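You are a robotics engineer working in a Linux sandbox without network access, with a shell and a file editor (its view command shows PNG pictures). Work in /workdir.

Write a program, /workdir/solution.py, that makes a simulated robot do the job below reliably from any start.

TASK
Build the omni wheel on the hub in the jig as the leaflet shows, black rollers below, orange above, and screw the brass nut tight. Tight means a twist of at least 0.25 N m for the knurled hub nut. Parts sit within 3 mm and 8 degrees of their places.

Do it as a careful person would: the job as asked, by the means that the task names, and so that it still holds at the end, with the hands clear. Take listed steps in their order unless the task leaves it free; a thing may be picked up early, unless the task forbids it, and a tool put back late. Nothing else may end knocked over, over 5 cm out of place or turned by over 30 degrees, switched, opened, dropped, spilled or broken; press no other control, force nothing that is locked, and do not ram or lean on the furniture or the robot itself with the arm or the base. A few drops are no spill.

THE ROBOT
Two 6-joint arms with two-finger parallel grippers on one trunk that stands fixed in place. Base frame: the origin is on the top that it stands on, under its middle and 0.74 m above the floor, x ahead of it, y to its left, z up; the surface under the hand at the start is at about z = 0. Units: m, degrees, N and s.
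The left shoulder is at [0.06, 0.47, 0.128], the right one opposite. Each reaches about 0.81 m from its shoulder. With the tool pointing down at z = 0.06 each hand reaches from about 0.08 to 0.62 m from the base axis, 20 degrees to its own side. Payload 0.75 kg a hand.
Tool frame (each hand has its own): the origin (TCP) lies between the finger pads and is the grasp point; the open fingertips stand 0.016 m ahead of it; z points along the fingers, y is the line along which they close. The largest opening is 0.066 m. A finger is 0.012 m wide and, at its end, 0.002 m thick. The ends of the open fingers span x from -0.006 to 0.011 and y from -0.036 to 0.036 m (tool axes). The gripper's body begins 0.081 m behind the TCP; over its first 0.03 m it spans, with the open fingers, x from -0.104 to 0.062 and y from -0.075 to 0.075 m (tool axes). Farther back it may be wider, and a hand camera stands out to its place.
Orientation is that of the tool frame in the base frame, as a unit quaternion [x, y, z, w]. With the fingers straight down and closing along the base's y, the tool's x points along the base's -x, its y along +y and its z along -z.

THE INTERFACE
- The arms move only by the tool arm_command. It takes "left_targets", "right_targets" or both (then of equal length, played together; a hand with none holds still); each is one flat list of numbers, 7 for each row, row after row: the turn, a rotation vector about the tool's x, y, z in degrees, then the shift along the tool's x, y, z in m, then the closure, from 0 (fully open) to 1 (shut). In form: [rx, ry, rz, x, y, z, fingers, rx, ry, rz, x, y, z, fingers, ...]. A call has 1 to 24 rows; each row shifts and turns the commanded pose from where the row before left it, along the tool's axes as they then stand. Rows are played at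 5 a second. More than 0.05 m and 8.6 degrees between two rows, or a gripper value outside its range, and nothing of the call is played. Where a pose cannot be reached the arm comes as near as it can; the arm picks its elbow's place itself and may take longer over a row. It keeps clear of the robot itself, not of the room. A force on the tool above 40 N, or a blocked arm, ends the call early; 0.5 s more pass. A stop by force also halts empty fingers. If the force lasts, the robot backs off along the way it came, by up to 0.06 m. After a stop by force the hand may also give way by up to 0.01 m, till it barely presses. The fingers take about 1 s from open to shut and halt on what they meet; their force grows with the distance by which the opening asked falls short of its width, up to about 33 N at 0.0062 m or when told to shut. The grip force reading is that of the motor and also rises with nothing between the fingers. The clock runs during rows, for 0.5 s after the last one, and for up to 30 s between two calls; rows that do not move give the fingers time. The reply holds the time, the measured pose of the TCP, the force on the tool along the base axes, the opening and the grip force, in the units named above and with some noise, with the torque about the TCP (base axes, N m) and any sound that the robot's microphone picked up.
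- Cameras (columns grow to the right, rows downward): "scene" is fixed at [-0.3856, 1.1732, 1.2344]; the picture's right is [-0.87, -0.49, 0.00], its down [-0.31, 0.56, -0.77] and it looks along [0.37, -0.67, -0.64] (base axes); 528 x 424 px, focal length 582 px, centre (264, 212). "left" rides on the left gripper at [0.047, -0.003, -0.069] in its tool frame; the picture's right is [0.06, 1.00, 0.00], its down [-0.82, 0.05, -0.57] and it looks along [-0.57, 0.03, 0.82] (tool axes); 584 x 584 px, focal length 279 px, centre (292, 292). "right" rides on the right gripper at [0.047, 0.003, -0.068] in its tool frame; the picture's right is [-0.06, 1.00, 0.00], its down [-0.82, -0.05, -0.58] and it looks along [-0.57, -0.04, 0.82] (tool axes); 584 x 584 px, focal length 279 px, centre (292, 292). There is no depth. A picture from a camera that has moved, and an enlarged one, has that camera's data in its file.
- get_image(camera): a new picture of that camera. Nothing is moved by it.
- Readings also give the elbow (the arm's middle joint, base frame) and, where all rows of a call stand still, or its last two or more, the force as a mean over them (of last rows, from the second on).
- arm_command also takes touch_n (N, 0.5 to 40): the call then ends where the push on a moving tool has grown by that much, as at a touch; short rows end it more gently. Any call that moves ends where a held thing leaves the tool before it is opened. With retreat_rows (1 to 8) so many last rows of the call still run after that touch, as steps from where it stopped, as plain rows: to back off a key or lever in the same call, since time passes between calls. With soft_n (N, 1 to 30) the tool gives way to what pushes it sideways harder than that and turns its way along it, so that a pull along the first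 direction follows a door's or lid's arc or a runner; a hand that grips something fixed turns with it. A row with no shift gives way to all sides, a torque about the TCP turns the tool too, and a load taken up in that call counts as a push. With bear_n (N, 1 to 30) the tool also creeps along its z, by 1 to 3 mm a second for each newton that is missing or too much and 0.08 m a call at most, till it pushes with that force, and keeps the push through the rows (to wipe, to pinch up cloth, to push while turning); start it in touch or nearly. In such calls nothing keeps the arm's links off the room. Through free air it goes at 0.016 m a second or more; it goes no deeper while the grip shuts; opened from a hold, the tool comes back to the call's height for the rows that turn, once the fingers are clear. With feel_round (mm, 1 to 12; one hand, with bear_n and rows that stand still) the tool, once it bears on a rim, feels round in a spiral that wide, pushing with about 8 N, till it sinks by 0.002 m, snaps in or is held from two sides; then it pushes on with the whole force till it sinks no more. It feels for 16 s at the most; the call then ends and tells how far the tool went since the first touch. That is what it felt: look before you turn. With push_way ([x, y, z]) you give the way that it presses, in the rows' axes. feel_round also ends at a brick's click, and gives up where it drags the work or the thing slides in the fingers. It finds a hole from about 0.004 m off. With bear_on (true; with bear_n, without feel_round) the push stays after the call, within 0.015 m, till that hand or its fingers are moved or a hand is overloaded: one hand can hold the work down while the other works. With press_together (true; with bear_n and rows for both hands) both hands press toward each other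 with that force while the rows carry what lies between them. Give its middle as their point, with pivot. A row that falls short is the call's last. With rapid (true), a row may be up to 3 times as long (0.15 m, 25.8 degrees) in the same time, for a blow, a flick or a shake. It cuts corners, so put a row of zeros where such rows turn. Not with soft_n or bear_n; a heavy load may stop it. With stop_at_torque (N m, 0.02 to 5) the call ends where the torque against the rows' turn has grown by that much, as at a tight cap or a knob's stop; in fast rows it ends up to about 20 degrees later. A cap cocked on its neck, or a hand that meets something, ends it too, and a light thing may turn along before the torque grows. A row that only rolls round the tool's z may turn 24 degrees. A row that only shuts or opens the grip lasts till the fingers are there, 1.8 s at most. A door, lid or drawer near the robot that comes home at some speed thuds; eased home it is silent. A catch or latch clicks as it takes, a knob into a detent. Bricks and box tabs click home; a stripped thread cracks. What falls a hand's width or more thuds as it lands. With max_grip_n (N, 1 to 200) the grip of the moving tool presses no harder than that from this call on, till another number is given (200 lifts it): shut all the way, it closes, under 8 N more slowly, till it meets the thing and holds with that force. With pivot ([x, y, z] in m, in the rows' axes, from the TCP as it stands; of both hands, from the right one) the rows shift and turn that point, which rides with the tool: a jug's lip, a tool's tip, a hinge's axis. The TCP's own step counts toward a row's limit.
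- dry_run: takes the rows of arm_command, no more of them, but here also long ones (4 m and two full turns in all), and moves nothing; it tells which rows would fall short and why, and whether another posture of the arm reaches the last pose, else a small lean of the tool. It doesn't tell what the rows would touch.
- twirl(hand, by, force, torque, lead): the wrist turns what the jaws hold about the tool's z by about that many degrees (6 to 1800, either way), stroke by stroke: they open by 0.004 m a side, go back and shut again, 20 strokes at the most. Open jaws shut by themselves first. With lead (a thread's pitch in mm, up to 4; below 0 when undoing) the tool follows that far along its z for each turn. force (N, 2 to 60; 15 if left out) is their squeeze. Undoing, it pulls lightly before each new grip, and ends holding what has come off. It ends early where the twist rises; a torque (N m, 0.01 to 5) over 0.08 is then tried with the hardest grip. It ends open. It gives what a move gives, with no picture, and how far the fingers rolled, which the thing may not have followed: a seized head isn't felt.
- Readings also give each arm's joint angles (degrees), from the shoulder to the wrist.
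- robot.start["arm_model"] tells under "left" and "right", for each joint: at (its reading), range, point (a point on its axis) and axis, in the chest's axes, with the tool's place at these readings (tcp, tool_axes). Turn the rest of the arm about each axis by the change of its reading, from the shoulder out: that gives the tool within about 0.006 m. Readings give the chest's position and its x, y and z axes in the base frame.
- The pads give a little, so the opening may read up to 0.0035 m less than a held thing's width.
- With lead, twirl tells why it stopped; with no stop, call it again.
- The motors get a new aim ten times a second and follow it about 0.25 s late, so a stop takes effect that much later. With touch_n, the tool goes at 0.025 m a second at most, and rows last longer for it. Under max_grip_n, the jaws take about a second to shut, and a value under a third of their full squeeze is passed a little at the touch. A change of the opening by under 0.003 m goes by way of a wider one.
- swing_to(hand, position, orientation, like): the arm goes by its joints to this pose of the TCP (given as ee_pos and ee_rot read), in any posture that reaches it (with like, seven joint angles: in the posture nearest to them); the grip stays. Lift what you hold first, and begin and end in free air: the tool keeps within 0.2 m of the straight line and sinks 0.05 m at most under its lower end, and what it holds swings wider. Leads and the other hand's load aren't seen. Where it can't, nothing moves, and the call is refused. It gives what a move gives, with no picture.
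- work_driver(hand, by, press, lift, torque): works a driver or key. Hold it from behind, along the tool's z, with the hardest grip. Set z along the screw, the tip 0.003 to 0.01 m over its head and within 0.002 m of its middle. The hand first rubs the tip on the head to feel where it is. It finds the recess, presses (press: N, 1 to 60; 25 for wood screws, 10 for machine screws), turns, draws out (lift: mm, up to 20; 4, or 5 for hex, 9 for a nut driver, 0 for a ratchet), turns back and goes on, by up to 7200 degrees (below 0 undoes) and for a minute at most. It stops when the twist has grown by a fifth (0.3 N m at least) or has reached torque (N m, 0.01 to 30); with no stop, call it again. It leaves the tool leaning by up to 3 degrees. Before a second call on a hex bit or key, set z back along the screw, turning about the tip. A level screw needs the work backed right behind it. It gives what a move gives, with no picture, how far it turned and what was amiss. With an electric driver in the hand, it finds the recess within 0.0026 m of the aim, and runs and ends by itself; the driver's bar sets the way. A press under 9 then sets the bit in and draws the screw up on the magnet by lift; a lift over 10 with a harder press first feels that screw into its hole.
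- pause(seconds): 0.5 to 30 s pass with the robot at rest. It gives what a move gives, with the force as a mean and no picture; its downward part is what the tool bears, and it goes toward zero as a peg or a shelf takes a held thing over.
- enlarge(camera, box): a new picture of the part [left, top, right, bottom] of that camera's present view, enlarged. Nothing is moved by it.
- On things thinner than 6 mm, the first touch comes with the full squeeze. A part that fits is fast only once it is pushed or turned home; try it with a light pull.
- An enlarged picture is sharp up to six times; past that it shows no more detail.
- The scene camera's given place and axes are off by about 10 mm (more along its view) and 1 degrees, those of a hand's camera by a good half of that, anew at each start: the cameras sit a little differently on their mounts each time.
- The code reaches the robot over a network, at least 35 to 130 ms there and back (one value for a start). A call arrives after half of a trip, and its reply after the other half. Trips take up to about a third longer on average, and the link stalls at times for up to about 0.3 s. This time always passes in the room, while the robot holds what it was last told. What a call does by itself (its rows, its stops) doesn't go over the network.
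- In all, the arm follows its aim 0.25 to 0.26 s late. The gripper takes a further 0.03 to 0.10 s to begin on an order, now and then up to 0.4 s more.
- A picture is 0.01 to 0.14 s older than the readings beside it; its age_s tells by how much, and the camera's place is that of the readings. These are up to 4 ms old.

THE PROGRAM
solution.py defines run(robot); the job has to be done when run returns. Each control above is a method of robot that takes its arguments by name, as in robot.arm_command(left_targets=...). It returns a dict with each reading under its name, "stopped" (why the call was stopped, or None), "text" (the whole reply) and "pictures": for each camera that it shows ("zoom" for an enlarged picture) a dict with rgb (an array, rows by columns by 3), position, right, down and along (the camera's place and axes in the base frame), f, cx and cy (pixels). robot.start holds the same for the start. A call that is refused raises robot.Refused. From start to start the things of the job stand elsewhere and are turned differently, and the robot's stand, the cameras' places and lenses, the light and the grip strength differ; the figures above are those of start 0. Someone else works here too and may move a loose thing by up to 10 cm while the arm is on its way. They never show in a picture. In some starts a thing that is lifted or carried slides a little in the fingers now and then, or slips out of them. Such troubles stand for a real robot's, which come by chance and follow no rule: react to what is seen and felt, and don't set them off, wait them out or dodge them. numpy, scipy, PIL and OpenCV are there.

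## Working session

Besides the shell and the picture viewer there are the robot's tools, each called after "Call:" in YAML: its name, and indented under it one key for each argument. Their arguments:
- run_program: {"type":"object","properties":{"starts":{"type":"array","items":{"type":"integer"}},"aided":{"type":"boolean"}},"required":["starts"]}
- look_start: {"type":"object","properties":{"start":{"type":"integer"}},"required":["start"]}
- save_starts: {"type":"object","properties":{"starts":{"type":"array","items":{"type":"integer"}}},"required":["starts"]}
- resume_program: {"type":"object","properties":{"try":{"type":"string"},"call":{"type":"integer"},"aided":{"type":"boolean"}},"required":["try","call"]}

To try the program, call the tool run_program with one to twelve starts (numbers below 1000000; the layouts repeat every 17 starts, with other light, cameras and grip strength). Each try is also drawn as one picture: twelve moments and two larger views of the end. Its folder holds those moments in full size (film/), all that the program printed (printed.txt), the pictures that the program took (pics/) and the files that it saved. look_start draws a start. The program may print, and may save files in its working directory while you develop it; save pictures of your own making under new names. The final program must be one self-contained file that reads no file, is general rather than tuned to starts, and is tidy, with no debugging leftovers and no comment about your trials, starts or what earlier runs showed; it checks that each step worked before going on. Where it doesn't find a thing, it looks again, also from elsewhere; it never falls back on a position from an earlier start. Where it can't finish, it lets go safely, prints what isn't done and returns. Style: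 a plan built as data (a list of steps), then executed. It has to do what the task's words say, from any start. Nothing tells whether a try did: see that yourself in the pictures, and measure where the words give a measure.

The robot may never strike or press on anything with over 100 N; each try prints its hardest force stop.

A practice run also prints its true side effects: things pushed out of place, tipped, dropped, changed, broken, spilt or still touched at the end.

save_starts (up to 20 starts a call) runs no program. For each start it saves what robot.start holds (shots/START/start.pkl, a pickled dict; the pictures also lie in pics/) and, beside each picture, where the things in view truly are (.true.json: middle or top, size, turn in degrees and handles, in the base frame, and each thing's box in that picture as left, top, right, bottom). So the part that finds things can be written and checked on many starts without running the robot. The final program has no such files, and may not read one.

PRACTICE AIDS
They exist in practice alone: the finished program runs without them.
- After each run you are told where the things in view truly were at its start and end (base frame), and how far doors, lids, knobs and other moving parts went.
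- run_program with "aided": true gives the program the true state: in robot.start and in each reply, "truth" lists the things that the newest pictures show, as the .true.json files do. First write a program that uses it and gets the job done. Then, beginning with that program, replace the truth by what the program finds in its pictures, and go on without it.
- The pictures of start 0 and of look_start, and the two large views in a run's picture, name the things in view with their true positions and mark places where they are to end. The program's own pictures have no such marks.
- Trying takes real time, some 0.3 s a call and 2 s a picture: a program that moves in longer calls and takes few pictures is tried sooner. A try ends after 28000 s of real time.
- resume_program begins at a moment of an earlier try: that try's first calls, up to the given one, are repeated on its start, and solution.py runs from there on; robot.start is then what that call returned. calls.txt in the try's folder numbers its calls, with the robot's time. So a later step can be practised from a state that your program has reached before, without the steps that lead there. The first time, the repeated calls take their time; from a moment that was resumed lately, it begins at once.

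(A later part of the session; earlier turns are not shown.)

Call:
run_program:
  starts: [47,48,49,51]

```text
start 47: the program ran to its end; ended at 820 s after 399 calls; force stops 0; side effects: none; picture: runs/039_start47/film.png
truly, at the start (base frame, m): slotted plate middle [0.164, 0.22, 0.006], turned -116.0 degrees; middle plate middle [0.252, -0.089, 0.015], turned -92.0 degrees; cover plate middle [0.429, -0.099, 0.006], turned -97.0 degrees; wheel roller middle [0.344, 0.255, 0.013], turned 2.0 degrees; wheel roller middle [0.309, 0.45, 0.022], turned -93.0 degrees; wheel roller middle [0.313, 0.278, 0.013], turned -145.0 degrees; wheel roller middle [0.191, 0.545, 0.013], turned -108.0 degrees; wheel roller middle [0.475, 0.245, 0.013], turned -41.0 degrees; wheel roller middle [0.428, 0.312, 0.013], turned 34.0 degrees; wheel roller middle [0.474, -0.281, 0.013], turned -1.0 degrees; wheel roller middle [0.291, -0.362, 0.013], turned -111.0 degrees; wheel roller middle [0.211, 0.042, 0.013], turned -114.0 degrees; wheel roller middle [0.16, -0.336, 0.013], turned -99.0 degrees; wheel roller middle [0.562, -0.25, 0.013], turned -149.0 degrees; wheel roller middle [0.419, -0.397, 0.013], turned 53.0 degrees; knurled hub nut middle [0.451, 0.04, 0.007], turned 86.0 degrees
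truly, at the end (base frame, m): slotted plate middle [0.33, 0.09, 0.041], turned -92.0 degrees; middle plate middle [0.33, 0.09, 0.062], turned 87.0 degrees; cover plate middle [0.33, 0.09, 0.083], turned -32.0 degrees; wheel roller middle [0.332, 0.152, 0.044], turned -2.0 degrees; wheel roller middle [0.328, 0.027, 0.044], turned -2.0 degrees; wheel roller middle [0.275, 0.061, 0.044], turned 118.0 degrees; wheel roller middle [0.386, 0.119, 0.044], turned -62.0 degrees; wheel roller middle [0.383, 0.057, 0.044], turned 58.0 degrees; wheel roller middle [0.277, 0.123, 0.044], turned -122.0 degrees; wheel roller middle [0.295, 0.037, 0.074], turned -33.0 degrees; wheel roller middle [0.364, 0.143, 0.074], turned -33.0 degrees; wheel roller middle [0.302, 0.146, 0.074], turned 27.0 degrees; wheel roller middle [0.393, 0.088, 0.074], turned 87.0 degrees; wheel roller middle [0.267, 0.093, 0.074], turned -92.0 degrees; wheel roller middle [0.359, 0.034, 0.074], turned 27.0 degrees; knurled hub nut middle [0.33, 0.09, 0.096], turned 11.0 degrees
The nut is down and took a twist of 0.65 N m.
The wheel is built and the nut is tight.
real 1000 s

start 48: the program ran to its end; ended at 870 s after 420 calls; force stops 0; side effects: none; picture: runs/039_start48/film.png
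truly, at the start (base frame, m): slotted plate middle [0.168, 0.167, 0.006], turned 160.0 degrees; middle plate middle [0.191, -0.077, 0.015], turned 136.0 degrees; cover plate middle [0.445, -0.014, 0.006], turned 84.0 degrees; wheel roller middle [0.475, 0.517, 0.013], turned -75.0 degrees; wheel roller middle [0.474, 0.43, 0.013], turned 55.0 degrees; wheel roller middle [0.369, 0.522, 0.013], turned -60.0 degrees; wheel roller middle [0.431, 0.154, 0.013], turned -23.0 degrees; wheel roller middle [0.445, 0.244, 0.013], turned -62.0 degrees; wheel roller middle [0.376, 0.321, 0.021], turned 164.0 degrees; wheel roller middle [0.174, -0.247, 0.013], turned -44.0 degrees; wheel roller middle [0.286, -0.325, 0.013], turned 32.0 degrees; wheel roller middle [0.124, -0.345, 0.013], turned 70.0 degrees; wheel roller middle [0.451, -0.322, 0.013], turned -68.0 degrees; wheel roller middle [0.356, -0.366, 0.013], turned 1.0 degrees; wheel roller middle [0.37, -0.142, 0.021], turned -1.0 degrees; knurled hub nut middle [0.482, 0.316, 0.007], turned 13.0 degrees
truly, at the end (base frame, m): slotted plate middle [0.33, 0.09, 0.041], turned 88.0 degrees; middle plate middle [0.33, 0.09, 0.062], turned -93.0 degrees; cover plate middle [0.33, 0.09, 0.083], turned 89.0 degrees; wheel roller middle [0.383, 0.057, 0.044], turned -122.0 degrees; wheel roller middle [0.275, 0.061, 0.044], turned -62.0 degrees; wheel roller middle [0.328, 0.027, 0.044], turned -2.0 degrees; wheel roller middle [0.386, 0.119, 0.044], turned -62.0 degrees; wheel roller middle [0.277, 0.123, 0.044], turned -122.0 degrees; wheel roller middle [0.332, 0.152, 0.044], turned 178.0 degrees; wheel roller middle [0.301, 0.146, 0.074], turned 28.0 degrees; wheel roller middle [0.267, 0.093, 0.074], turned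 88.0 degrees; wheel roller middle [0.393, 0.087, 0.074], turned -93.0 degrees; wheel roller middle [0.359, 0.035, 0.074], turned 27.0 degrees; wheel roller middle [0.296, 0.037, 0.074], turned 148.0 degrees; wheel roller middle [0.364, 0.143, 0.074], turned 148.0 degrees; knurled hub nut middle [0.33, 0.09, 0.096], turned 176.0 degrees
Mishap: the orange part cannot be taken as planned
The nut is down and took a twist of 0.65 N m.
The wheel is built and the nut is tight.
real 1103 s

start 49: the program ran to its end; ended at 803 s after 393 calls; force stops 0; side effects: none; picture: runs/039_start49/film.png
truly, at the start (base frame, m): slotted plate middle [0.386, 0.139, 0.006], turned -12.0 degrees; middle plate middle [0.159, -0.045, 0.015], turned -89.0 degrees; cover plate middle [0.451, -0.229, 0.006], turned -87.0 degrees; wheel roller middle [0.195, 0.29, 0.021], turned 19.0 degrees; wheel roller middle [0.461, 0.414, 0.013], turned -75.0 degrees; wheel roller middle [0.483, 0.309, 0.013], turned 96.0 degrees; wheel roller middle [0.385, 0.478, 0.013], turned -122.0 degrees; wheel roller middle [0.395, 0.29, 0.015], turned -158.0 degrees; wheel roller middle [0.231, 0.446, 0.013], turned 155.0 degrees; wheel roller middle [0.092, -0.253, 0.021], turned -45.0 degrees; wheel roller middle [0.569, -0.269, 0.013], turned -74.0 degrees; wheel roller middle [0.191, -0.185, 0.021], turned 90.0 degrees; wheel roller middle [0.358, -0.39, 0.013], turned 102.0 degrees; wheel roller middle [0.284, -0.45, 0.013], turned 98.0 degrees; wheel roller middle [0.476, -0.4, 0.013], turned 69.0 degrees; knurled hub nut middle [0.4, -0.026, 0.007], turned -108.0 degrees
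truly, at the end (base frame, m): slotted plate middle [0.33, -0.01, 0.041], turned -152.0 degrees; middle plate middle [0.33, -0.01, 0.062], turned 148.0 degrees; cover plate middle [0.33, -0.01, 0.083], turned -93.0 degrees; wheel roller middle [0.328, -0.072, 0.044], turned -2.0 degrees; wheel roller middle [0.383, -0.044, 0.044], turned -122.0 degrees; wheel roller middle [0.277, 0.023, 0.044], turned 58.0 degrees; wheel roller middle [0.274, -0.038, 0.044], turned 118.0 degrees; wheel roller middle [0.332, 0.053, 0.044], turned 178.0 degrees; wheel roller middle [0.385, 0.02, 0.044], turned 118.0 degrees; wheel roller middle [0.363, 0.044, 0.074], turned 148.0 degrees; wheel roller middle [0.393, -0.011, 0.074], turned 89.0 degrees; wheel roller middle [0.297, -0.063, 0.074], turned -32.0 degrees; wheel roller middle [0.36, -0.065, 0.074], turned -152.0 degrees; wheel roller middle [0.267, -0.008, 0.074], turned -91.0 degrees; wheel roller middle [0.301, 0.046, 0.074], turned 28.0 degrees; knurled hub nut middle [0.33, -0.01, 0.096], turned 115.0 degrees
The nut is down and took a twist of 0.56 N m.
The wheel is built and the nut is tight.
real 1033 s

start 51: the program ran to its end; ended at 902 s after 448 calls; force stops 0; side effects: none; picture: runs/039_start51/film.png
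truly, at the start (base frame, m): slotted plate middle [0.216, 0.034, 0.006], turned 178.0 degrees; middle plate middle [0.145, -0.148, 0.015], turned -167.0 degrees; cover plate middle [0.503, -0.209, 0.006], turned 76.0 degrees; wheel roller middle [0.395, 0.22, 0.013], turned -65.0 degrees; wheel roller middle [0.278, 0.254, 0.013], turned -179.0 degrees; wheel roller middle [0.536, 0.379, 0.013], turned 121.0 degrees; wheel roller middle [0.451, 0.239, 0.013], turned -84.0 degrees; wheel roller middle [0.463, 0.39, 0.013], turned -61.0 degrees; wheel roller middle [0.424, 0.138, 0.013], turned -125.0 degrees; wheel roller middle [0.224, -0.432, 0.013], turned 85.0 degrees; wheel roller middle [0.458, -0.048, 0.013], turned -33.0 degrees; wheel roller middle [0.373, -0.13, 0.013], turned -138.0 degrees; wheel roller middle [0.198, -0.298, 0.016], turned 170.0 degrees; wheel roller middle [0.442, -0.356, 0.013], turned 62.0 degrees; wheel roller middle [0.102, -0.344, 0.013], turned -47.0 degrees; knurled hub nut middle [0.294, 0.186, 0.007], turned -85.0 degrees
truly, at the end (base frame, m): slotted plate middle [0.33, 0.04, 0.041], turned 148.0 degrees; middle plate middle [0.33, 0.04, 0.062], turned -33.0 degrees; cover plate middle [0.33, 0.04, 0.083], turned -31.0 degrees; wheel roller middle [0.277, 0.073, 0.044], turned -122.0 degrees; wheel roller middle [0.275, 0.01, 0.044], turned 118.0 degrees; wheel roller middle [0.385, 0.069, 0.044], turned 118.0 degrees; wheel roller middle [0.332, 0.102, 0.044], turned -2.0 degrees; wheel roller middle [0.383, 0.005, 0.044], turned -122.0 degrees; wheel roller middle [0.328, -0.023, 0.044], turned -2.0 degrees; wheel roller middle [0.359, -0.016, 0.074], turned 28.0 degrees; wheel roller middle [0.393, 0.037, 0.074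], turned -94.0 degrees; wheel roller middle [0.301, 0.096, 0.074], turned -153.0 degrees; wheel roller middle [0.296, -0.013, 0.074], turned 148.0 degrees; wheel roller middle [0.267, 0.043, 0.074], turned 87.0 degrees; wheel roller middle [0.364, 0.093, 0.074], turned 148.0 degrees; knurled hub nut middle [0.33, 0.04, 0.096], turned 51.0 degrees
Mishap: the black part is not where it was
The nut is down and took a twist of 0.51 N m.
The wheel is built and the nut is tight.
real 1214 s
```

```bash
cd /workdir; for f in runs/03[789]*/trace.txt; do echo "== $f seats $(grep -c '^SEAT' $f) relays $(grep -c '^RELAY' $f) P $(grep -c '^    P' $f) nut $(grep -c '^   nut' $f) search $(grep -c '^  search' $f)"; grep "NOT-IN\|Mishap\|Could" $f | cut -c1-160; grep '^   judge' $f | grep -v NOT-IN | awk '{n=NF; s=$(n-3); if ($(n-2)>s) s=$(n-2); if (s<0.66 || $(n-1)<0.55) print}' | cut -c1-140; done
```

```text
== runs/037_start33/trace.txt seats 16 relays 0 P 17 nut 7 search 0
== runs/037_start38/trace.txt seats 17 relays 0 P 15 nut 8 search 1
Mishap: the black part is not where it was
== runs/037_start40/trace.txt seats 16 relays 2 P 17 nut 7 search 0
== runs/037_start42/trace.txt seats 16 relays 1 P 16 nut 7 search 0
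== runs/038_start43/trace.txt seats 16 relays 1 P 17 nut 8 search 0
== runs/038_start44/trace.txt seats 16 relays 2 P 16 nut 9 search 0
== runs/038_start45/trace.txt seats 17 relays 2 P 15 nut 8 search 0
Mishap: the orange part cannot be taken as planned
== runs/038_start46/trace.txt seats 16 relays 2 P 16 nut 7 search 0
== runs/039_start47/trace.txt seats 16 relays 1 P 14 nut 7 search 0
   judge v55 black [-0.6 -0.2  1.9 -0.1  0.3  0.3] 0.64 0.65 0.81 OK
== runs/039_start48/trace.txt seats 17 relays 2 P 16 nut 6 search 0
Mishap: the orange part cannot be taken as planned
== runs/039_start49/trace.txt seats 16 relays 1 P 13 nut 7 search 0
   judge v98 nut None 0.52 0.53 0.84 NOT-IN
   judge v88 orange [ 0.  -0.1  0.1 -0.1 -0.2 -0.6] 0.64 0.64 0.77 OK
== runs/039_start51/trace.txt seats 17 relays 1 P 17 nut 8 search 0
Mishap: the black part is not where it was
```

```bash
cd /workdir; cat src/h_world.py src/i_plan.py
```

```text
# ---------------------------------------------------------------- what stands on the table

LOOSE_KINDS = (*PLATES, *ROLLERS, "nut")
BOARD_TOP, JIG_FOOT_TOP = 8.3 * MM, 5.6 * MM
LEAFLET_SLOPE, LEAFLET_HEIGHT = 2.1, 0.27
# Heights and radii (mm) of the post between the arms, and of an arm's foot.
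POST = ((0, 55), (60, 55), (80, 35), (450, 35))
ARM_FOOT = ((0, 104), (20, 104), (22, 66), (80, 66), (85, 56), (170, 56))


@dataclass(eq=False)
class Thing:
    kind: str
    T: np.ndarray
    score: float = 1.0
    seen_from: float = 1.0
    failures: list = field(default_factory=list)

    @property
    def place(self):
        return self.T[:3, 3]


def cell_of(point):
    """The index of a point's cell in the table's grid, or the indices of several points' cells."""
    cell = np.rint((np.asarray(point)[..., :2] - TABLE[0, 0]) / CELL).astype(int)
    return tuple(np.clip(cell, 0, np.array(TABLE.shape[:2]) - 1).T)


def above_table(kind, T):
    return shift(z=max(0.0, LOOKS[kind].rest - 1 * MM - T[2, 3])) @ T


def large_patches(mask, area):
    """The convex hulls of a mask's large patches."""
    mask = cv2.morphologyEx(mask.astype(np.uint8), cv2.MORPH_OPEN, np.ones((3, 3), np.uint8))
    hulls = np.zeros_like(mask)
    for outline in cv2.findContours(mask, cv2.RETR_EXTERNAL, cv2.CHAIN_APPROX_SIMPLE)[0]:
        if cv2.contourArea(outline) * CELL ** 2 > area:
            cv2.fillConvexPoly(hulls, cv2.convexHull(outline), 1)
    return hulls > 0


def column(centre, profile):
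    return Lathe(millimetres(profile), []).skin()[::3] + (centre[0], centre[1], 0.0)


def cylinder_gap(points, radius, low, high):
    x, y, z = points.T
    return np.maximum.reduce([np.hypot(x, y) - radius, low - z, z - high])


class World:
    """The loose parts, the parts that are built in (the jig first), and everything else that is in the way.

    `fallen` holds the kinds of which a part has left the fingers unplanned.
    """

    def __init__(self, jig, views, arms):
        self.loose, self.built, self.fallen = [], [Thing("jig", jig)], set()
        self.map_table(views, arms)
        for view in views:
            self.note(view)

    @property
    def hub(self):
        return self.built[0].T

    def map_table(self, views, arms):
        """Where the table is, and points on the boards, the leaflets, the post and the arms' feet."""
        names = ("table", "wood", "paper")
        votes, seen = np.zeros((*TABLE.shape[:2], len(names))), np.zeros(TABLE.shape[:2])
        for view in views:
            laid, shown = view.from_above(np.dstack([view.colours()[name] for name in names]), 0.0)
            votes += laid * shown[..., None]
            seen += shown
        table, wood, paper = np.moveaxis(votes, 2, 0) / np.maximum(seen, 1)
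        self.ground = cv2.morphologyEx(np.uint8(table > 0.3), cv2.MORPH_CLOSE, np.ones((55, 55), np.uint8)) > 0
        self.board = large_patches(wood > 0.5, 0.004)
        self.board_points = lifted(TABLE[::2, ::2][self.board[::2, ::2]], BOARD_TOP)

        outside = (TABLE[..., 0] > self.hub[0, 3] + 0.12) | (TABLE[..., 1] > 0.56)
        leaflets = np.maximum.accumulate(large_patches(outside & (table < 0.15) & (paper > 0.4), 0.003), axis=0)
        height = np.minimum(np.cumsum(leaflets, axis=0) * CELL * LEAFLET_SLOPE, LEAFLET_HEIGHT)
        rim = leaflets & (cv2.erode(np.uint8(leaflets), np.ones((3, 3), np.uint8)) == 0)
        points = [np.dstack([TABLE, height])[::2, ::4][leaflets[::2, ::4]]]
        points += [lifted(TABLE[rim & (height > z)][::3], z) for z in np.arange(0, LEAFLET_HEIGHT, 0.015)]
        points += [column((0, 0), POST), *(column(arm.chain.shoulder, ARM_FOOT) for arm in arms)]
        self.fixed = np.vstack(points)

        self.barred = leaflets | (np.abs(TABLE[..., 1]) > 0.68)
        for centre, radius in [((0, 0), 0.06)] + [(arm.chain.shoulder[:2], 0.1) for arm in arms]:
            self.barred |= np.linalg.norm(TABLE - centre, axis=2) < radius

    def floor(self, spot):
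        """The height of what lies flat on the table at a spot."""
        if (np.abs(apply(inv(self.hub), (*spot[:2], 0))[:2]) < (0.06, 0.035)).all():
            return JIG_FOOT_TOP
        return BOARD_TOP if self.board[cell_of(spot)] else 0.0

    def obstacles(self, near=None, without=None, extra=()):
        """Points that the hand must keep off, and points on boards and loose rollers, which it may brush."""
        hard, soft = [self.fixed], [self.board_points]
        for thing in [*self.loose, *self.built, *extra]:
            if thing is not without:
                yields = thing.kind in ROLLERS and thing in self.loose
                (soft if yields else hard).append(apply(thing.T, SKINS[thing.kind]))
        sets = np.vstack(hard), np.vstack(soft)
        if near is None:
            return sets
        return [points[np.linalg.norm(points[:, :2] - near[:2], axis=1) < 0.09 + np.minimum(1.5 * points[:, 2], 0.15)]
                for points in sets]

    def of_kind(self, kind):
        return [thing for thing in self.loose if thing.kind == kind]

    def missing(self, kind):
        """How many parts of a kind are neither built in nor known to lie anywhere."""
        return (6 if kind in ROLLERS else 1) - sum(thing.kind == kind for thing in self.loose + self.built)

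    def on_wheel(self, place):
        return norm(place[:2] - self.hub[:2, 3]) < RIM + 5 * MM

    def on_hub(self, place):
        return norm(place[:2] - self.hub[:2, 3]) < 10 * MM

    def caught(self, kind, T):
        """Whether a plate is down on the hub's hexagon, or the nut on its thread.

        Such a part is never lifted, since that could pull the hub out of the jig.
        """
        free_above = STUD_TOP if kind == "nut" else HEX_TOP - 4 * MM
        return kind not in ROLLERS and self.on_hub(T[:3, 3]) and T[2, 3] < free_above

    def filled(self, seat):
        return any(norm(thing.place - seat[:3, 3]) < 5 * MM for thing in self.built[1:])

    def reluctance(self, thing, arm, grip):
        """The cost of a choice: sure sightings and untried grips come first, and above all what lies on the wheel."""
        failed = sum(15 if one is arm and tried is grip else 3 for one, tried in thing.failures)
        return failed + 30 * max(0, 0.75 - thing.score) - 40 * self.on_wheel(thing.place)

    def top_plate(self):
        return [thing for thing in self.built if thing.kind in ("jig", *PLATES)][-1]

    def covers(self, view, without=None):
        return [(SHAPES[thing.kind], view.local(thing.T)) for thing in self.built if thing is not without]

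    def note(self, view):
        """Bring the loose parts up to date from a wide view."""
        eye, covers = view.camera[:3, 3], self.covers(view)
        for thing in list(self.loose):
            T, distance = view.local(thing.T), norm(thing.place - eye)
            enough = 0.45 if thing.kind in PLATES else 0.7
            if distance < max(thing.seen_from, 0.22) and in_view(view, thing.kind, T, covers) > enough:
                fit = fit_lying(view, thing.kind, T, 10 * MM, covers)
                if fit.score > LOOKS[thing.kind].score and has_colour(view, thing.kind, fit.T):
                    thing.T = above_table(thing.kind, view.camera @ fit.T)
                    thing.score, thing.seen_from = fit.score, distance
                else:
                    self.loose.remove(thing)
        plate = self.top_plate()
        deck = plate.place[2] + SKINS[plate.kind][:, 2].max()
        for kind in LOOSE_KINDS:
            if self.missing(kind) > 0 or any(thing.score < 0.7 for thing in self.of_kind(kind)):
                for spot in colour_spots(view, kind):
                    self.consider(view, kind, spot, self.floor(spot), covers)
            if self.missing(kind) > 0 and plate.kind in PLATES:
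                floor = deck + (10 * MM if kind in PLATES else -6 * MM if kind in ROLLERS else 0.0)
                for spot in filter(self.on_wheel, colour_spots(view, kind, floor)):
                    self.consider(view, kind, spot, floor, covers[:1])

    def consider(self, view, kind, spot, floor, covers):
        """Add what shows at a spot to the loose parts, if it is new and fits well."""
        eye, looks = view.camera[:3, 3], LOOKS[kind]

        def known(place, apart):
            return any(norm(np.cross(unit(place - eye), thing.place - eye)) < apart
                       for thing in self.loose + self.built if thing.kind == kind)

        if self.barred[cell_of(spot)] or known(np.array([*spot, floor + looks.height]), looks.radius + 4 * MM):
            return
        if in_view(view, kind, view.local(shift(*spot, floor + looks.rest)), covers) < 0.6:
            return
        fit, least = fit_at(view, kind, spot, floor=floor), looks.score + 0.1
        if kind not in ROLLERS and kind in self.fallen and fit.score < 0.7 and self.ground[cell_of(spot)]:
            fit, least = fit_fallen(view, kind, spot, floor, covers), 0.66
        T = above_table(kind, view.camera @ fit.T)
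        on_plate = any(norm(thing.place[:2] - T[:2, 3]) < RIM for thing in self.loose if thing.kind in PLATES)
        if fit.score < least + 0.15 * on_plate or known(T[:3, 3], 1.4 * looks.radius) or self.caught(kind, T):
            return
        if in_view(view, kind, fit.T, covers) > 0.6 and has_colour(view, kind, fit.T):
            self.loose.append(Thing(kind, T, fit.score, norm(T[:3, 3] - eye)))


# ---------------------------------------------------------------- room for the hand

HAND_BOXES = millimetres([[(-117, -81, -230), (75, 81, -73)], [(22, -28, -110), (75, 28, -55)]])
FINGER = millimetres([(-78, -30, 30, 40), (-55, -26, 25, 28), (-45, -25, 23, 26), (-33, -19, 21, 25),
                      (-12, -11.1, 14.3, 13.6), (15.5, -1.2, 8.8, 1.4)])
# The robot keeps the fingers out of these balls (x, y, z, radius) at the right arm's foot, mirrored at the left's.
FOOT_BALLS = millimetres([(33, -24, 54, 81), (38, 27, 54, 75), (-19, 30, 54, 84)])


def hand_gap(T, opening, points):
    """How far the hand stays from the points and from the table."""
    local = apply(inv(T), points)
    x, side, z = local[:, 0], np.abs(local[:, 1]) - opening / 2, local[:, 2]
    low, high, thick = (np.interp(z, FINGER[:, 0], FINGER[:, k]) for k in (1, 2, 3))
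    gaps = [np.maximum.reduce([low - x, x - high, -side, side - thick, z - FINGER[-1, 0], FINGER[0, 0] - z])]
    gaps += [np.maximum(low - local, local - high).max(1) for low, high in HAND_BOXES]
    tips = apply(T, [(x, y * (opening / 2 + FINGER[-1, 3]), FINGER[-1, 0]) for x in FINGER[-1, 1:3] for y in (1, -1)])
    return float(min(np.min(gaps, initial=1.0), tips[:, 2].min()))


def foot_gap(arm, T, opening):
    """How far the fingers stay from the balls at the arm's foot, on their way in to a pose."""
    corners = np.array([(x, side * (opening / 2 + thick), z - back) for z, *edges, thick in FINGER
                        for x in edges for side in (1, -1) for back in millimetres([0, 15, 30, 50])])
    commanded = arm.chain.forward(arm.resting(arm.solve(T)))[0]
    points = (apply(commanded, corners) - arm.chain.shoulder * (1, 1, 0)) * (1, -arm.sign, 1)
    return float((np.linalg.norm(points[:, None] - FOOT_BALLS[:, :3], axis=2) - FOOT_BALLS[:, 3]).min())


def load_gap(kind, T, points):
    """How far a part at T stays from the table and from the points."""
    skin = SKINS[kind]
    if kind in ROLLERS:
        gaps = cylinder_gap(apply(inv(T @ spin(EY, 90)), points), ROLLER_RADIUS, skin[:, 0].min(), skin[:, 0].max())
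    else:
        local = apply(inv(T), points)
        gaps = cylinder_gap(local, np.hypot(skin[:, 0], skin[:, 1]).max(), 0.0, skin[:, 2].max())
    return float(min(np.min(gaps, initial=1.0), apply(T, skin)[:, 2].min()))


# ---------------------------------------------------------------- choosing arm, grip and route

HOVER, LIFT = 50 * MM, 45 * MM
ROOM, GREATEST_RISK = 20 * MM, 0.6
ASIDE_COST = 25


@dataclass
class Handling:
    """How to hold one kind of part. `grips` are tool poses in its frame; `twins` are turns that leave it the same.

    `odd_grips` only serve to move it on the table. All come with costs.
    """
    width: float
    grips: list
    twins: list
    odd_grips: tuple = ()

    @property
    def all_grips(self):
        return [*self.grips, *self.odd_grips]


def grip_at(point, pitch, pad):
    """The tool pose that has the pads' point `pad` (x, z) on `point`, pitched about the line of closing."""
    return shift(*millimetres(point)) @ spin(EY, pitch) @ pose(DOWN) @ shift(-pad[0] * MM, 0, -pad[1] * MM)


def plate_handling(spoke, height):
    grips = [(0.5 * abs(pitch - 8), spin(EZ, spoke) @ grip_at((43, 0, height), pitch, (3.2, 11)))
             for pitch in (8, 13, 3, 18)]
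    return Handling(15 * MM, grips, [(0, spin(EZ, 60 * k)) for k in range(6)])


ROLLER_HANDLING = Handling(
    2 * ROLLER_RADIUS,
    [(0.4 * abs(pitch), grip_at((0, 0, 0), pitch, (3.5, 9))) for pitch in (0, 8, -8, 16, -16, 24, -24)],
    [(0.6 * abs(lean), spin(EZ, flip) @ spin(EX, lean)) for lean in (0, 6, -6, 12, -12, 18, -18) for flip in (0, 180)],
    tuple((0.4 * pitch + 4, grip_at((8, 0, 0), pitch, (3.5, 9))) for pitch in (20, 32)))

HANDLING = {
    "blue": plate_handling(30, 7.5),
    "white": plate_handling(0, 21),
    "green": plate_handling(0, 7.5),
    "black": ROLLER_HANDLING,
    "orange": ROLLER_HANDLING,
    "nut": Handling(41.4 * MM, [(0, grip_at((0, 0, 7.5), 0, (0, 11)))], [(0, spin(EZ, 20 * k)) for k in range(18)],
                    tuple((abs(pitch), grip_at((0, 0, 7.5), pitch, (0, 11))) for pitch in (10, -10, 20, -20))),
}


def headroom(kind, seat):
    """The height over its seat to which a part is carried."""
    return 32 * MM if kind in ROLLERS else STUD_TOP + 24 * MM - seat[2, 3]


@dataclass
class Stance:
    """How a part is held at some place: its pose, turned to suit, the tool's, and the shift that lifts it clear.

    A part that lies under the wheel's rim has to be drawn `aside` first.
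    """
    cost: float
    part: np.ndarray
    tool: np.ndarray
    opening: float
    rise: np.ndarray
    aside: np.ndarray = None


@dataclass
class Job:
    """One part to be carried by one arm, to its seat or else to a better place on the table.

    `grip` is the tool's pose in the part's frame as planned, `held` as measured.
    """
    cost: float
    thing: Thing
    arm: Arm
    grip: np.ndarray
    take: Stance
    put: Stance
    to_seat: bool = True
    held: np.ndarray = None

    @property
    def part(self):
        """The pose of the part while it is held."""
        return self.arm.tool @ inv(self.held)


def strain(arm, poses):
    """The cost of the arm's postures at these tool poses; infinite where it cannot take one."""
    q, cost = None, 0.0
    for T in poses:
        wrist = apply(T, (0, 0, -arm.chain.hand)) - arm.chain.shoulder
        q = arm.solve(T, q) if norm(wrist) < arm.chain.span else None
        if arm.chain.slack(q) < 4 or q[2] < np.radians(18):
            return np.inf
        elbow, roll = np.degrees(q[[2, 5]])
        cost = max(cost, 0.4 * (40 - elbow), 0.8 * (elbow - 149), 0.5 * (18 - arm.chain.slack(q)), 0.03 * abs(roll))
    return cost


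def stance(arm, kind, T, grip, obstacles, height, spares, bound=np.inf):
    """The cheapest stance under `bound` for a part at T, with room to open by one of `spares` and to back off.

    The part is lifted straight up by `height`; beside the arm's foot it is drawn out along the fingers.
    """
    handling, (hard, soft), best = HANDLING[kind], obstacles, None
    for cost, twin in handling.twins:
        tool = T @ twin @ grip
        if cost >= bound or tool[2, 2] > -0.82:
            continue
        by_foot = arm.distance(tool[:3, 3]) < 0.21
        rise = -HOVER * tool[:3, 2] if by_foot else height * EZ
        way = [tool @ shift(z=-back) for back in millimetres([0, 6, 20])]
        ends = [tool @ shift(z=-HOVER), shift(*rise) @ tool]
        cost += strain(arm, [tool, *ends])
        for narrowness, spare in enumerate(spares):
            if cost + 3 * narrowness < bound:
                opening = handling.width + 2 * spare
                gap, brush = (min(hand_gap(at, opening, points) for at in way) / MM for points in (hard, soft))
                gap = min(gap, *(hand_gap(at, opening, hard) / MM - 5 for at in ends))
                foot = foot_gap(arm, tool, opening) / MM if by_foot else np.inf
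                total = cost + 3 * (narrowness + max(0, 3 - gap) + max(0, 2 - brush) + max(0, 8 - foot))
                if gap > 0.3 and foot > -4 and total < bound:
                    best, bound = Stance(total, T @ twin, tool, opening, rise), total
    return best


def taking(world, arm, thing, grip, bound=np.inf, extra=()):
    """A stance for taking a loose part; None if there is no room for it, and for a nut that is on the stud."""
    kind, (hard, soft) = thing.kind, world.obstacles(thing.place, thing, extra)

    def fitting(height, bound):
        return stance(arm, kind, thing.T, grip, (hard, soft), height, millimetres([6, 3.5]), bound)

    def room(aside):
        return min(load_gap(kind, shift(*aside + z * EZ) @ thing.T, hard) for z in (LIFT / 2, LIFT))

    if world.on_hub(thing.place):
        return None if kind == "nut" else fitting(max(LIFT, headroom(kind, thing.T)), bound)
    if room(np.zeros(3)) >= -1 * MM:
        return fitting(LIFT, bound)
    outward = unit((thing.place - world.hub[:3, 3]) * (1, 1, 0))
    aside = next((step * outward for step in millimetres([15, 30, 50]) if room(step * outward) > 3 * MM), None)
    take = None if aside is None else fitting(LIFT, bound - ASIDE_COST)
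    return take and replace(take, cost=take.cost + ASIDE_COST, aside=aside)


def seating(world, arm, kind, seat, grip, extra=()):
    itself = None if kind in ROLLERS else next(iter(world.of_kind(kind)), None)
    obstacles = world.obstacles(seat[:3, 3], itself, extra)
    return stance(arm, kind, seat, grip, obstacles, headroom(kind, seat), millimetres([3]))


def seat_options(world, arms, kind, seat, extra=()):
    """Each arm and grip with which a part can be seated: (cost, arm, grip, stance), the cheapest first."""
    options = [(cost, arm, grip, seating(world, arm, kind, seat, grip, extra))
               for arm in arms for cost, grip in HANDLING[kind].grips]
    return sorted([(cost + put.cost, arm, grip, put) for cost, arm, grip, put in options if put], key=lambda o: o[0])


def direct_job(world, things, options, bound=np.inf, extra=()):
    """The cheapest job under `bound` that carries one of the things straight to its seat."""
    best = None
    for cost, arm, grip, put in options:
        for thing in things:
            before = cost + world.reluctance(thing, arm, grip)
            take = before < bound and taking(world, arm, thing, grip, bound - before, extra)
            if take:
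                bound = before + take.cost
                best = Job(bound, thing, arm, grip, take, put)
    return best


def free_spots(world, thing, arms):
    """A few places in front of the robot with bare table round them for a thing, the handiest for some arms first."""
    blocked = ~world.ground | world.barred | world.board | (TABLE[..., 0] < 0.09)
    blocked |= np.linalg.norm(TABLE - world.hub[:2, 3], axis=2) < RIM + 35 * MM
    for points in world.obstacles(without=thing):
        blocked[cell_of(points)] = True
    room = cv2.distanceTransform(np.uint8(~blocked), cv2.DIST_L2, 5) * CELL
    needed = LOOKS[thing.kind].radius + (15 * MM if thing.kind in PLATES else 30 * MM)

    def stretch(spot):
        return max(abs(arm.distance(spot) - 0.4) for arm in arms) + 0.1 * norm(spot - thing.place[:2])

    chosen = []
    for spot in sorted(TABLE[::6, ::6][room[::6, ::6] > needed], key=stretch):
        if len(chosen) < 5 and all(norm(spot - other) > 50 * MM for other in chosen):
            chosen.append(spot)
    return chosen


def relay_job(world, arms, things, options, extra=()):
    """A job that lays one of the things where it can be taken well for one of the seat options."""
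    best = None
    for thing in (thing for thing in things if not world.caught(thing.kind, thing.T)):
        kind = thing.kind
        takes = [(cost, arm, grip, taking(world, arm, thing, grip))
                 for arm in arms for cost, grip in HANDLING[kind].all_grips]
        takes = [(cost + take.cost + world.reluctance(thing, arm, grip), arm, grip, take)
                 for cost, arm, grip, take in takes if take]
        for cost, arm, grip, take in sorted(takes, key=lambda option: option[0])[:4]:
            if best and cost + options[0][0] >= best.cost - 3:
                break
            for spot in free_spots(world, thing, (arm, options[0][1])):
                for yaw in (0, 45, 90, 135) if kind in ROLLERS else (0, 30) if kind in PLATES else (0,):
                    laid = Thing(kind, pose(turn(EZ, arm.facing(spot) + yaw), (*spot, LOOKS[kind].rest)))
                    bound = best.cost - cost if best else np.inf
                    put = stance(arm, kind, laid.T, grip, world.obstacles(laid.place, thing), LIFT, millimetres([5]),
                                 bound - options[0][0])
                    onward = put and direct_job(world, [laid], options, bound - put.cost, extra)
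                    if onward:
                        best = Job(cost + put.cost + onward.cost, thing, arm, grip, take, put, False)
    return best


def best_job(world, arms, things, options):
    """A job for one of the things: straight to the seat, unless a relay is much easier."""
    direct = direct_job(world, things, options)
    relay = None if direct and direct.cost < 35 else relay_job(world, arms, things, options)
    return relay if relay and (not direct or relay.cost + 10 < direct.cost) else direct


def raised(arm, q, height):
    """Joint angles with the tool lifted to a height, clear of the arm's foot and drawn in as far as that needs."""
    T = arm.at(q)
    outward = unit((T[:3, 3] - arm.chain.shoulder) * (1, 1, 0))
    for out in max(0.0, 0.26 - arm.distance(T[:3, 3])) - np.arange(0, 0.2, 0.01):
        found = arm.solve(shift(*(out * outward + max(0, height - T[2, 3]) * EZ)) @ T, q)
        if arm.chain.slack(found) > 3 and found[2] > np.radians(18):
            return found
    return q


def waypoints(arm, goal):
    """Postures to pass on the way to a goal: waist, reach and roll of the raised ends, in every mixture."""
    found = []
    for height in (0.1, 0.16, 0.22):
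        ends = [raised(arm, q, height) for q in (arm.q, goal)]
        for waist, reach, roll in product(ends + [arm.parked], ends + [arm.parked], ends):
            q = np.concatenate([waist[:1], reach[1:5], roll[5:]])
            if all(np.abs(q - other).max() > 0.01 for other in [arm.q, goal] + found):
                found.append(q)
    return found


def route(world, arm, goal, load=None):
    """Joint angles to swing through to the goal, clear of everything. `load`: kind and grip of a held part."""
    points = np.vstack(world.obstacles())

    def gap(q):
        T = arm.at(q)
        near = points[(np.linalg.norm(points - T[:3, 3], axis=1) < 0.3) & (points[:, 2] > T[2, 3] - 0.1)]
        return min(hand_gap(T, arm.opening, near), load_gap(load[0], T @ inv(load[1]), near) if load else 1.0)

    def length(a, b):
        return np.degrees(np.abs(b - a) * (1, 1, 1, 0.5, 0.5, 0.2)).max()

    def risk(a, b):
        """The share of its room that a swing gives up. Close by tight ends it cannot have the whole room."""
        count, first, last = int(length(a, b) / 1.5) + 2, gap(a), gap(b)
        worst = 0.0 if b is goal else max(0.0, 0.7 * (1 - last / ROOM))
        for k in range(1, count):
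            if worst >= GREATEST_RISK:
                break
            ends = (first, k), (last, count - k)
            wanted = min(ROOM, *(end - 0.3 * abs(end) + 0.3 * MM * away for end, away in ends))
            worst = max(worst, (wanted - gap(a + (b - a) * k / count)) / max(wanted, 5 * MM))
        return worst

    if risk(arm.q, goal) == 0:
        return [goal]
    stops, reached, queue = [arm.q, goal, *waypoints(arm, goal)], set(), [(0.0, 0.0, True, [0])]
    while queue:
        estimate, cost, checked, way = heappop(queue)
        here = stops[way[-1]]
        if way[-1] in reached:
            continue
        if not checked:
            danger = risk(stops[way[-2]], here)
            if danger < GREATEST_RISK:
                heappush(queue, (estimate + 20 * danger, cost + 20 * danger, True, way))
        elif here is goal:
            return [stops[k] for k in way[1:]]
        else:
            reached.add(way[-1])
            for k, q in enumerate(stops):
                onward = cost + 1 + length(here, q) / 40
                heappush(queue, (onward + (q is not goal) + length(q, goal) / 40, onward, False, way + [k]))
    raise Trouble("there is no clear way for the %s arm" % arm.side)
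```

```bash
cd /workdir; grep -A40 '^SEAT nut' runs/039_start49/trace.txt | grep -v '^     roll' | cut -c1-160; echo; grep -h 'judge.*nut' runs/03[0-9]*/trace.txt | cut -c1-120 | awk '{print $(NF-3), $(NF-2), $(NF-1), $NF}' | sort | head -12; grep -h '^   nut' runs/03[0-9]*/trace.txt | awk '{print $4}' | sort | head -12 | xargs; cat show.py
```

```text
SEAT nut right cost 3 from [ 422.  -353.6   -0.5] lean 0/0 v95 call 308 t799
    m v96 (-3.6 -1.1 38.2) 1.2deg s0.75/0.84 Fz-8 [ 1.  -0.1 -1.2 -0.8  0.8  0. ]
    m v97 (-0.1 0.1 19.3) 0.6deg s0.71/0.81 Fz0 [ 0.8 -0.1 -0.9 -0.3  0.7  0. ]
   judge v98 nut None 0.52 0.53 0.84 NOT-IN
   judge v99 nut [-0.1  0.   8.8 -0.1 -0.2  2.1] 0.72 0.74 0.84 OK
   nut v100 h8.3 s0.67/0.84
   nut v101 h6.1 s0.73/0.84
   nut v102 h4.1 s0.75/0.84
   nut v103 h2.0 s0.79/0.84
  HEARD call 358 [('stopped in row 17 (right hand)', 'the torque grew by the amount asked; the commanded pose is now the measured one')]
   nut v104 h0.4 s0.80/0.84
   nut v105 h0.3 s0.81/0.83
   nut v106 h0.5 s0.80/0.83
The nut is down and took a twist of 0.56 N m.
The wheel is built and the nut is tight.
real 1033 s

0.18 0.24 0.81 NOT-IN
0.19 0.21 0.81 NOT-IN
0.19 0.21 0.83 NOT-IN
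0.19 0.23 0.81 NOT-IN
0.19 0.26 0.82 NOT-IN
0.21 0.23 0.81 NOT-IN
0.21 0.23 0.81 NOT-IN
0.52 0.53 0.84 NOT-IN
0.56 0.58 0.84 OK
0.60 0.63 0.87 OK
0.60 0.63 0.88 OK
0.61 0.61 0.87 OK
s0.64/0.87 s0.67/0.84 s0.69/0.91 s0.70/0.83 s0.70/0.86 s0.70/0.91 s0.71/0.85 s0.71/0.86 s0.71/0.88 s0.72/0.86 s0.72/0.86 s0.72/0.90
from tools import *
from lib import *
import sys,glob
def show(run,nos,cols=4,size=480,fits=True,out='tmp/m1.png'):
    d=glob.glob('runs/%s*'%run)[0]; LOG,VIEWS=pickle.load(open(d+'/log.pkl','rb'))
    fs=sorted((f for f in glob.glob(d+'/pics/*.png') if not f.split('/')[-1].startswith('000') and 'scene' not in f),key=lambda f:int(f.split('/')[-1].split('_')[0]))
    fs=fs[len(fs)-len(VIEWS):]; ims=[]
    for n in nos:
        p=Picture(loadpic(fs[n])); items=[(SHAPES[l[1]],l[3],[(SHAPES[c],t) for c,t in l[6]]) for l in LOG if l[0]==n] if fits else []
        im=draw(p,items,1); ims.append(cv2.resize(im,(size,size),interpolation=cv2.INTER_AREA if im.shape[0]>size else cv2.INTER_CUBIC))
    montage(ims,cols,out,1.0,labels=list(nos))
if __name__=='__main__':
    a=sys.argv; nos=[]
    for x in a[2].split(','):
        nos+=list(range(int(x.split('-')[0]),int(x.split('-')[-1])+1))
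    show(a[1],nos,int(a[3]) if len(a)>3 else 4,int(a[4]) if len(a)>4 else 480,len(a)<=5)
```

```bash
cd /workdir; export OMP_NUM_THREADS=1 OPENBLAS_NUM_THREADS=1; python show.py 039_start49 98,99,106 3 520
```

```text
(no output)
```

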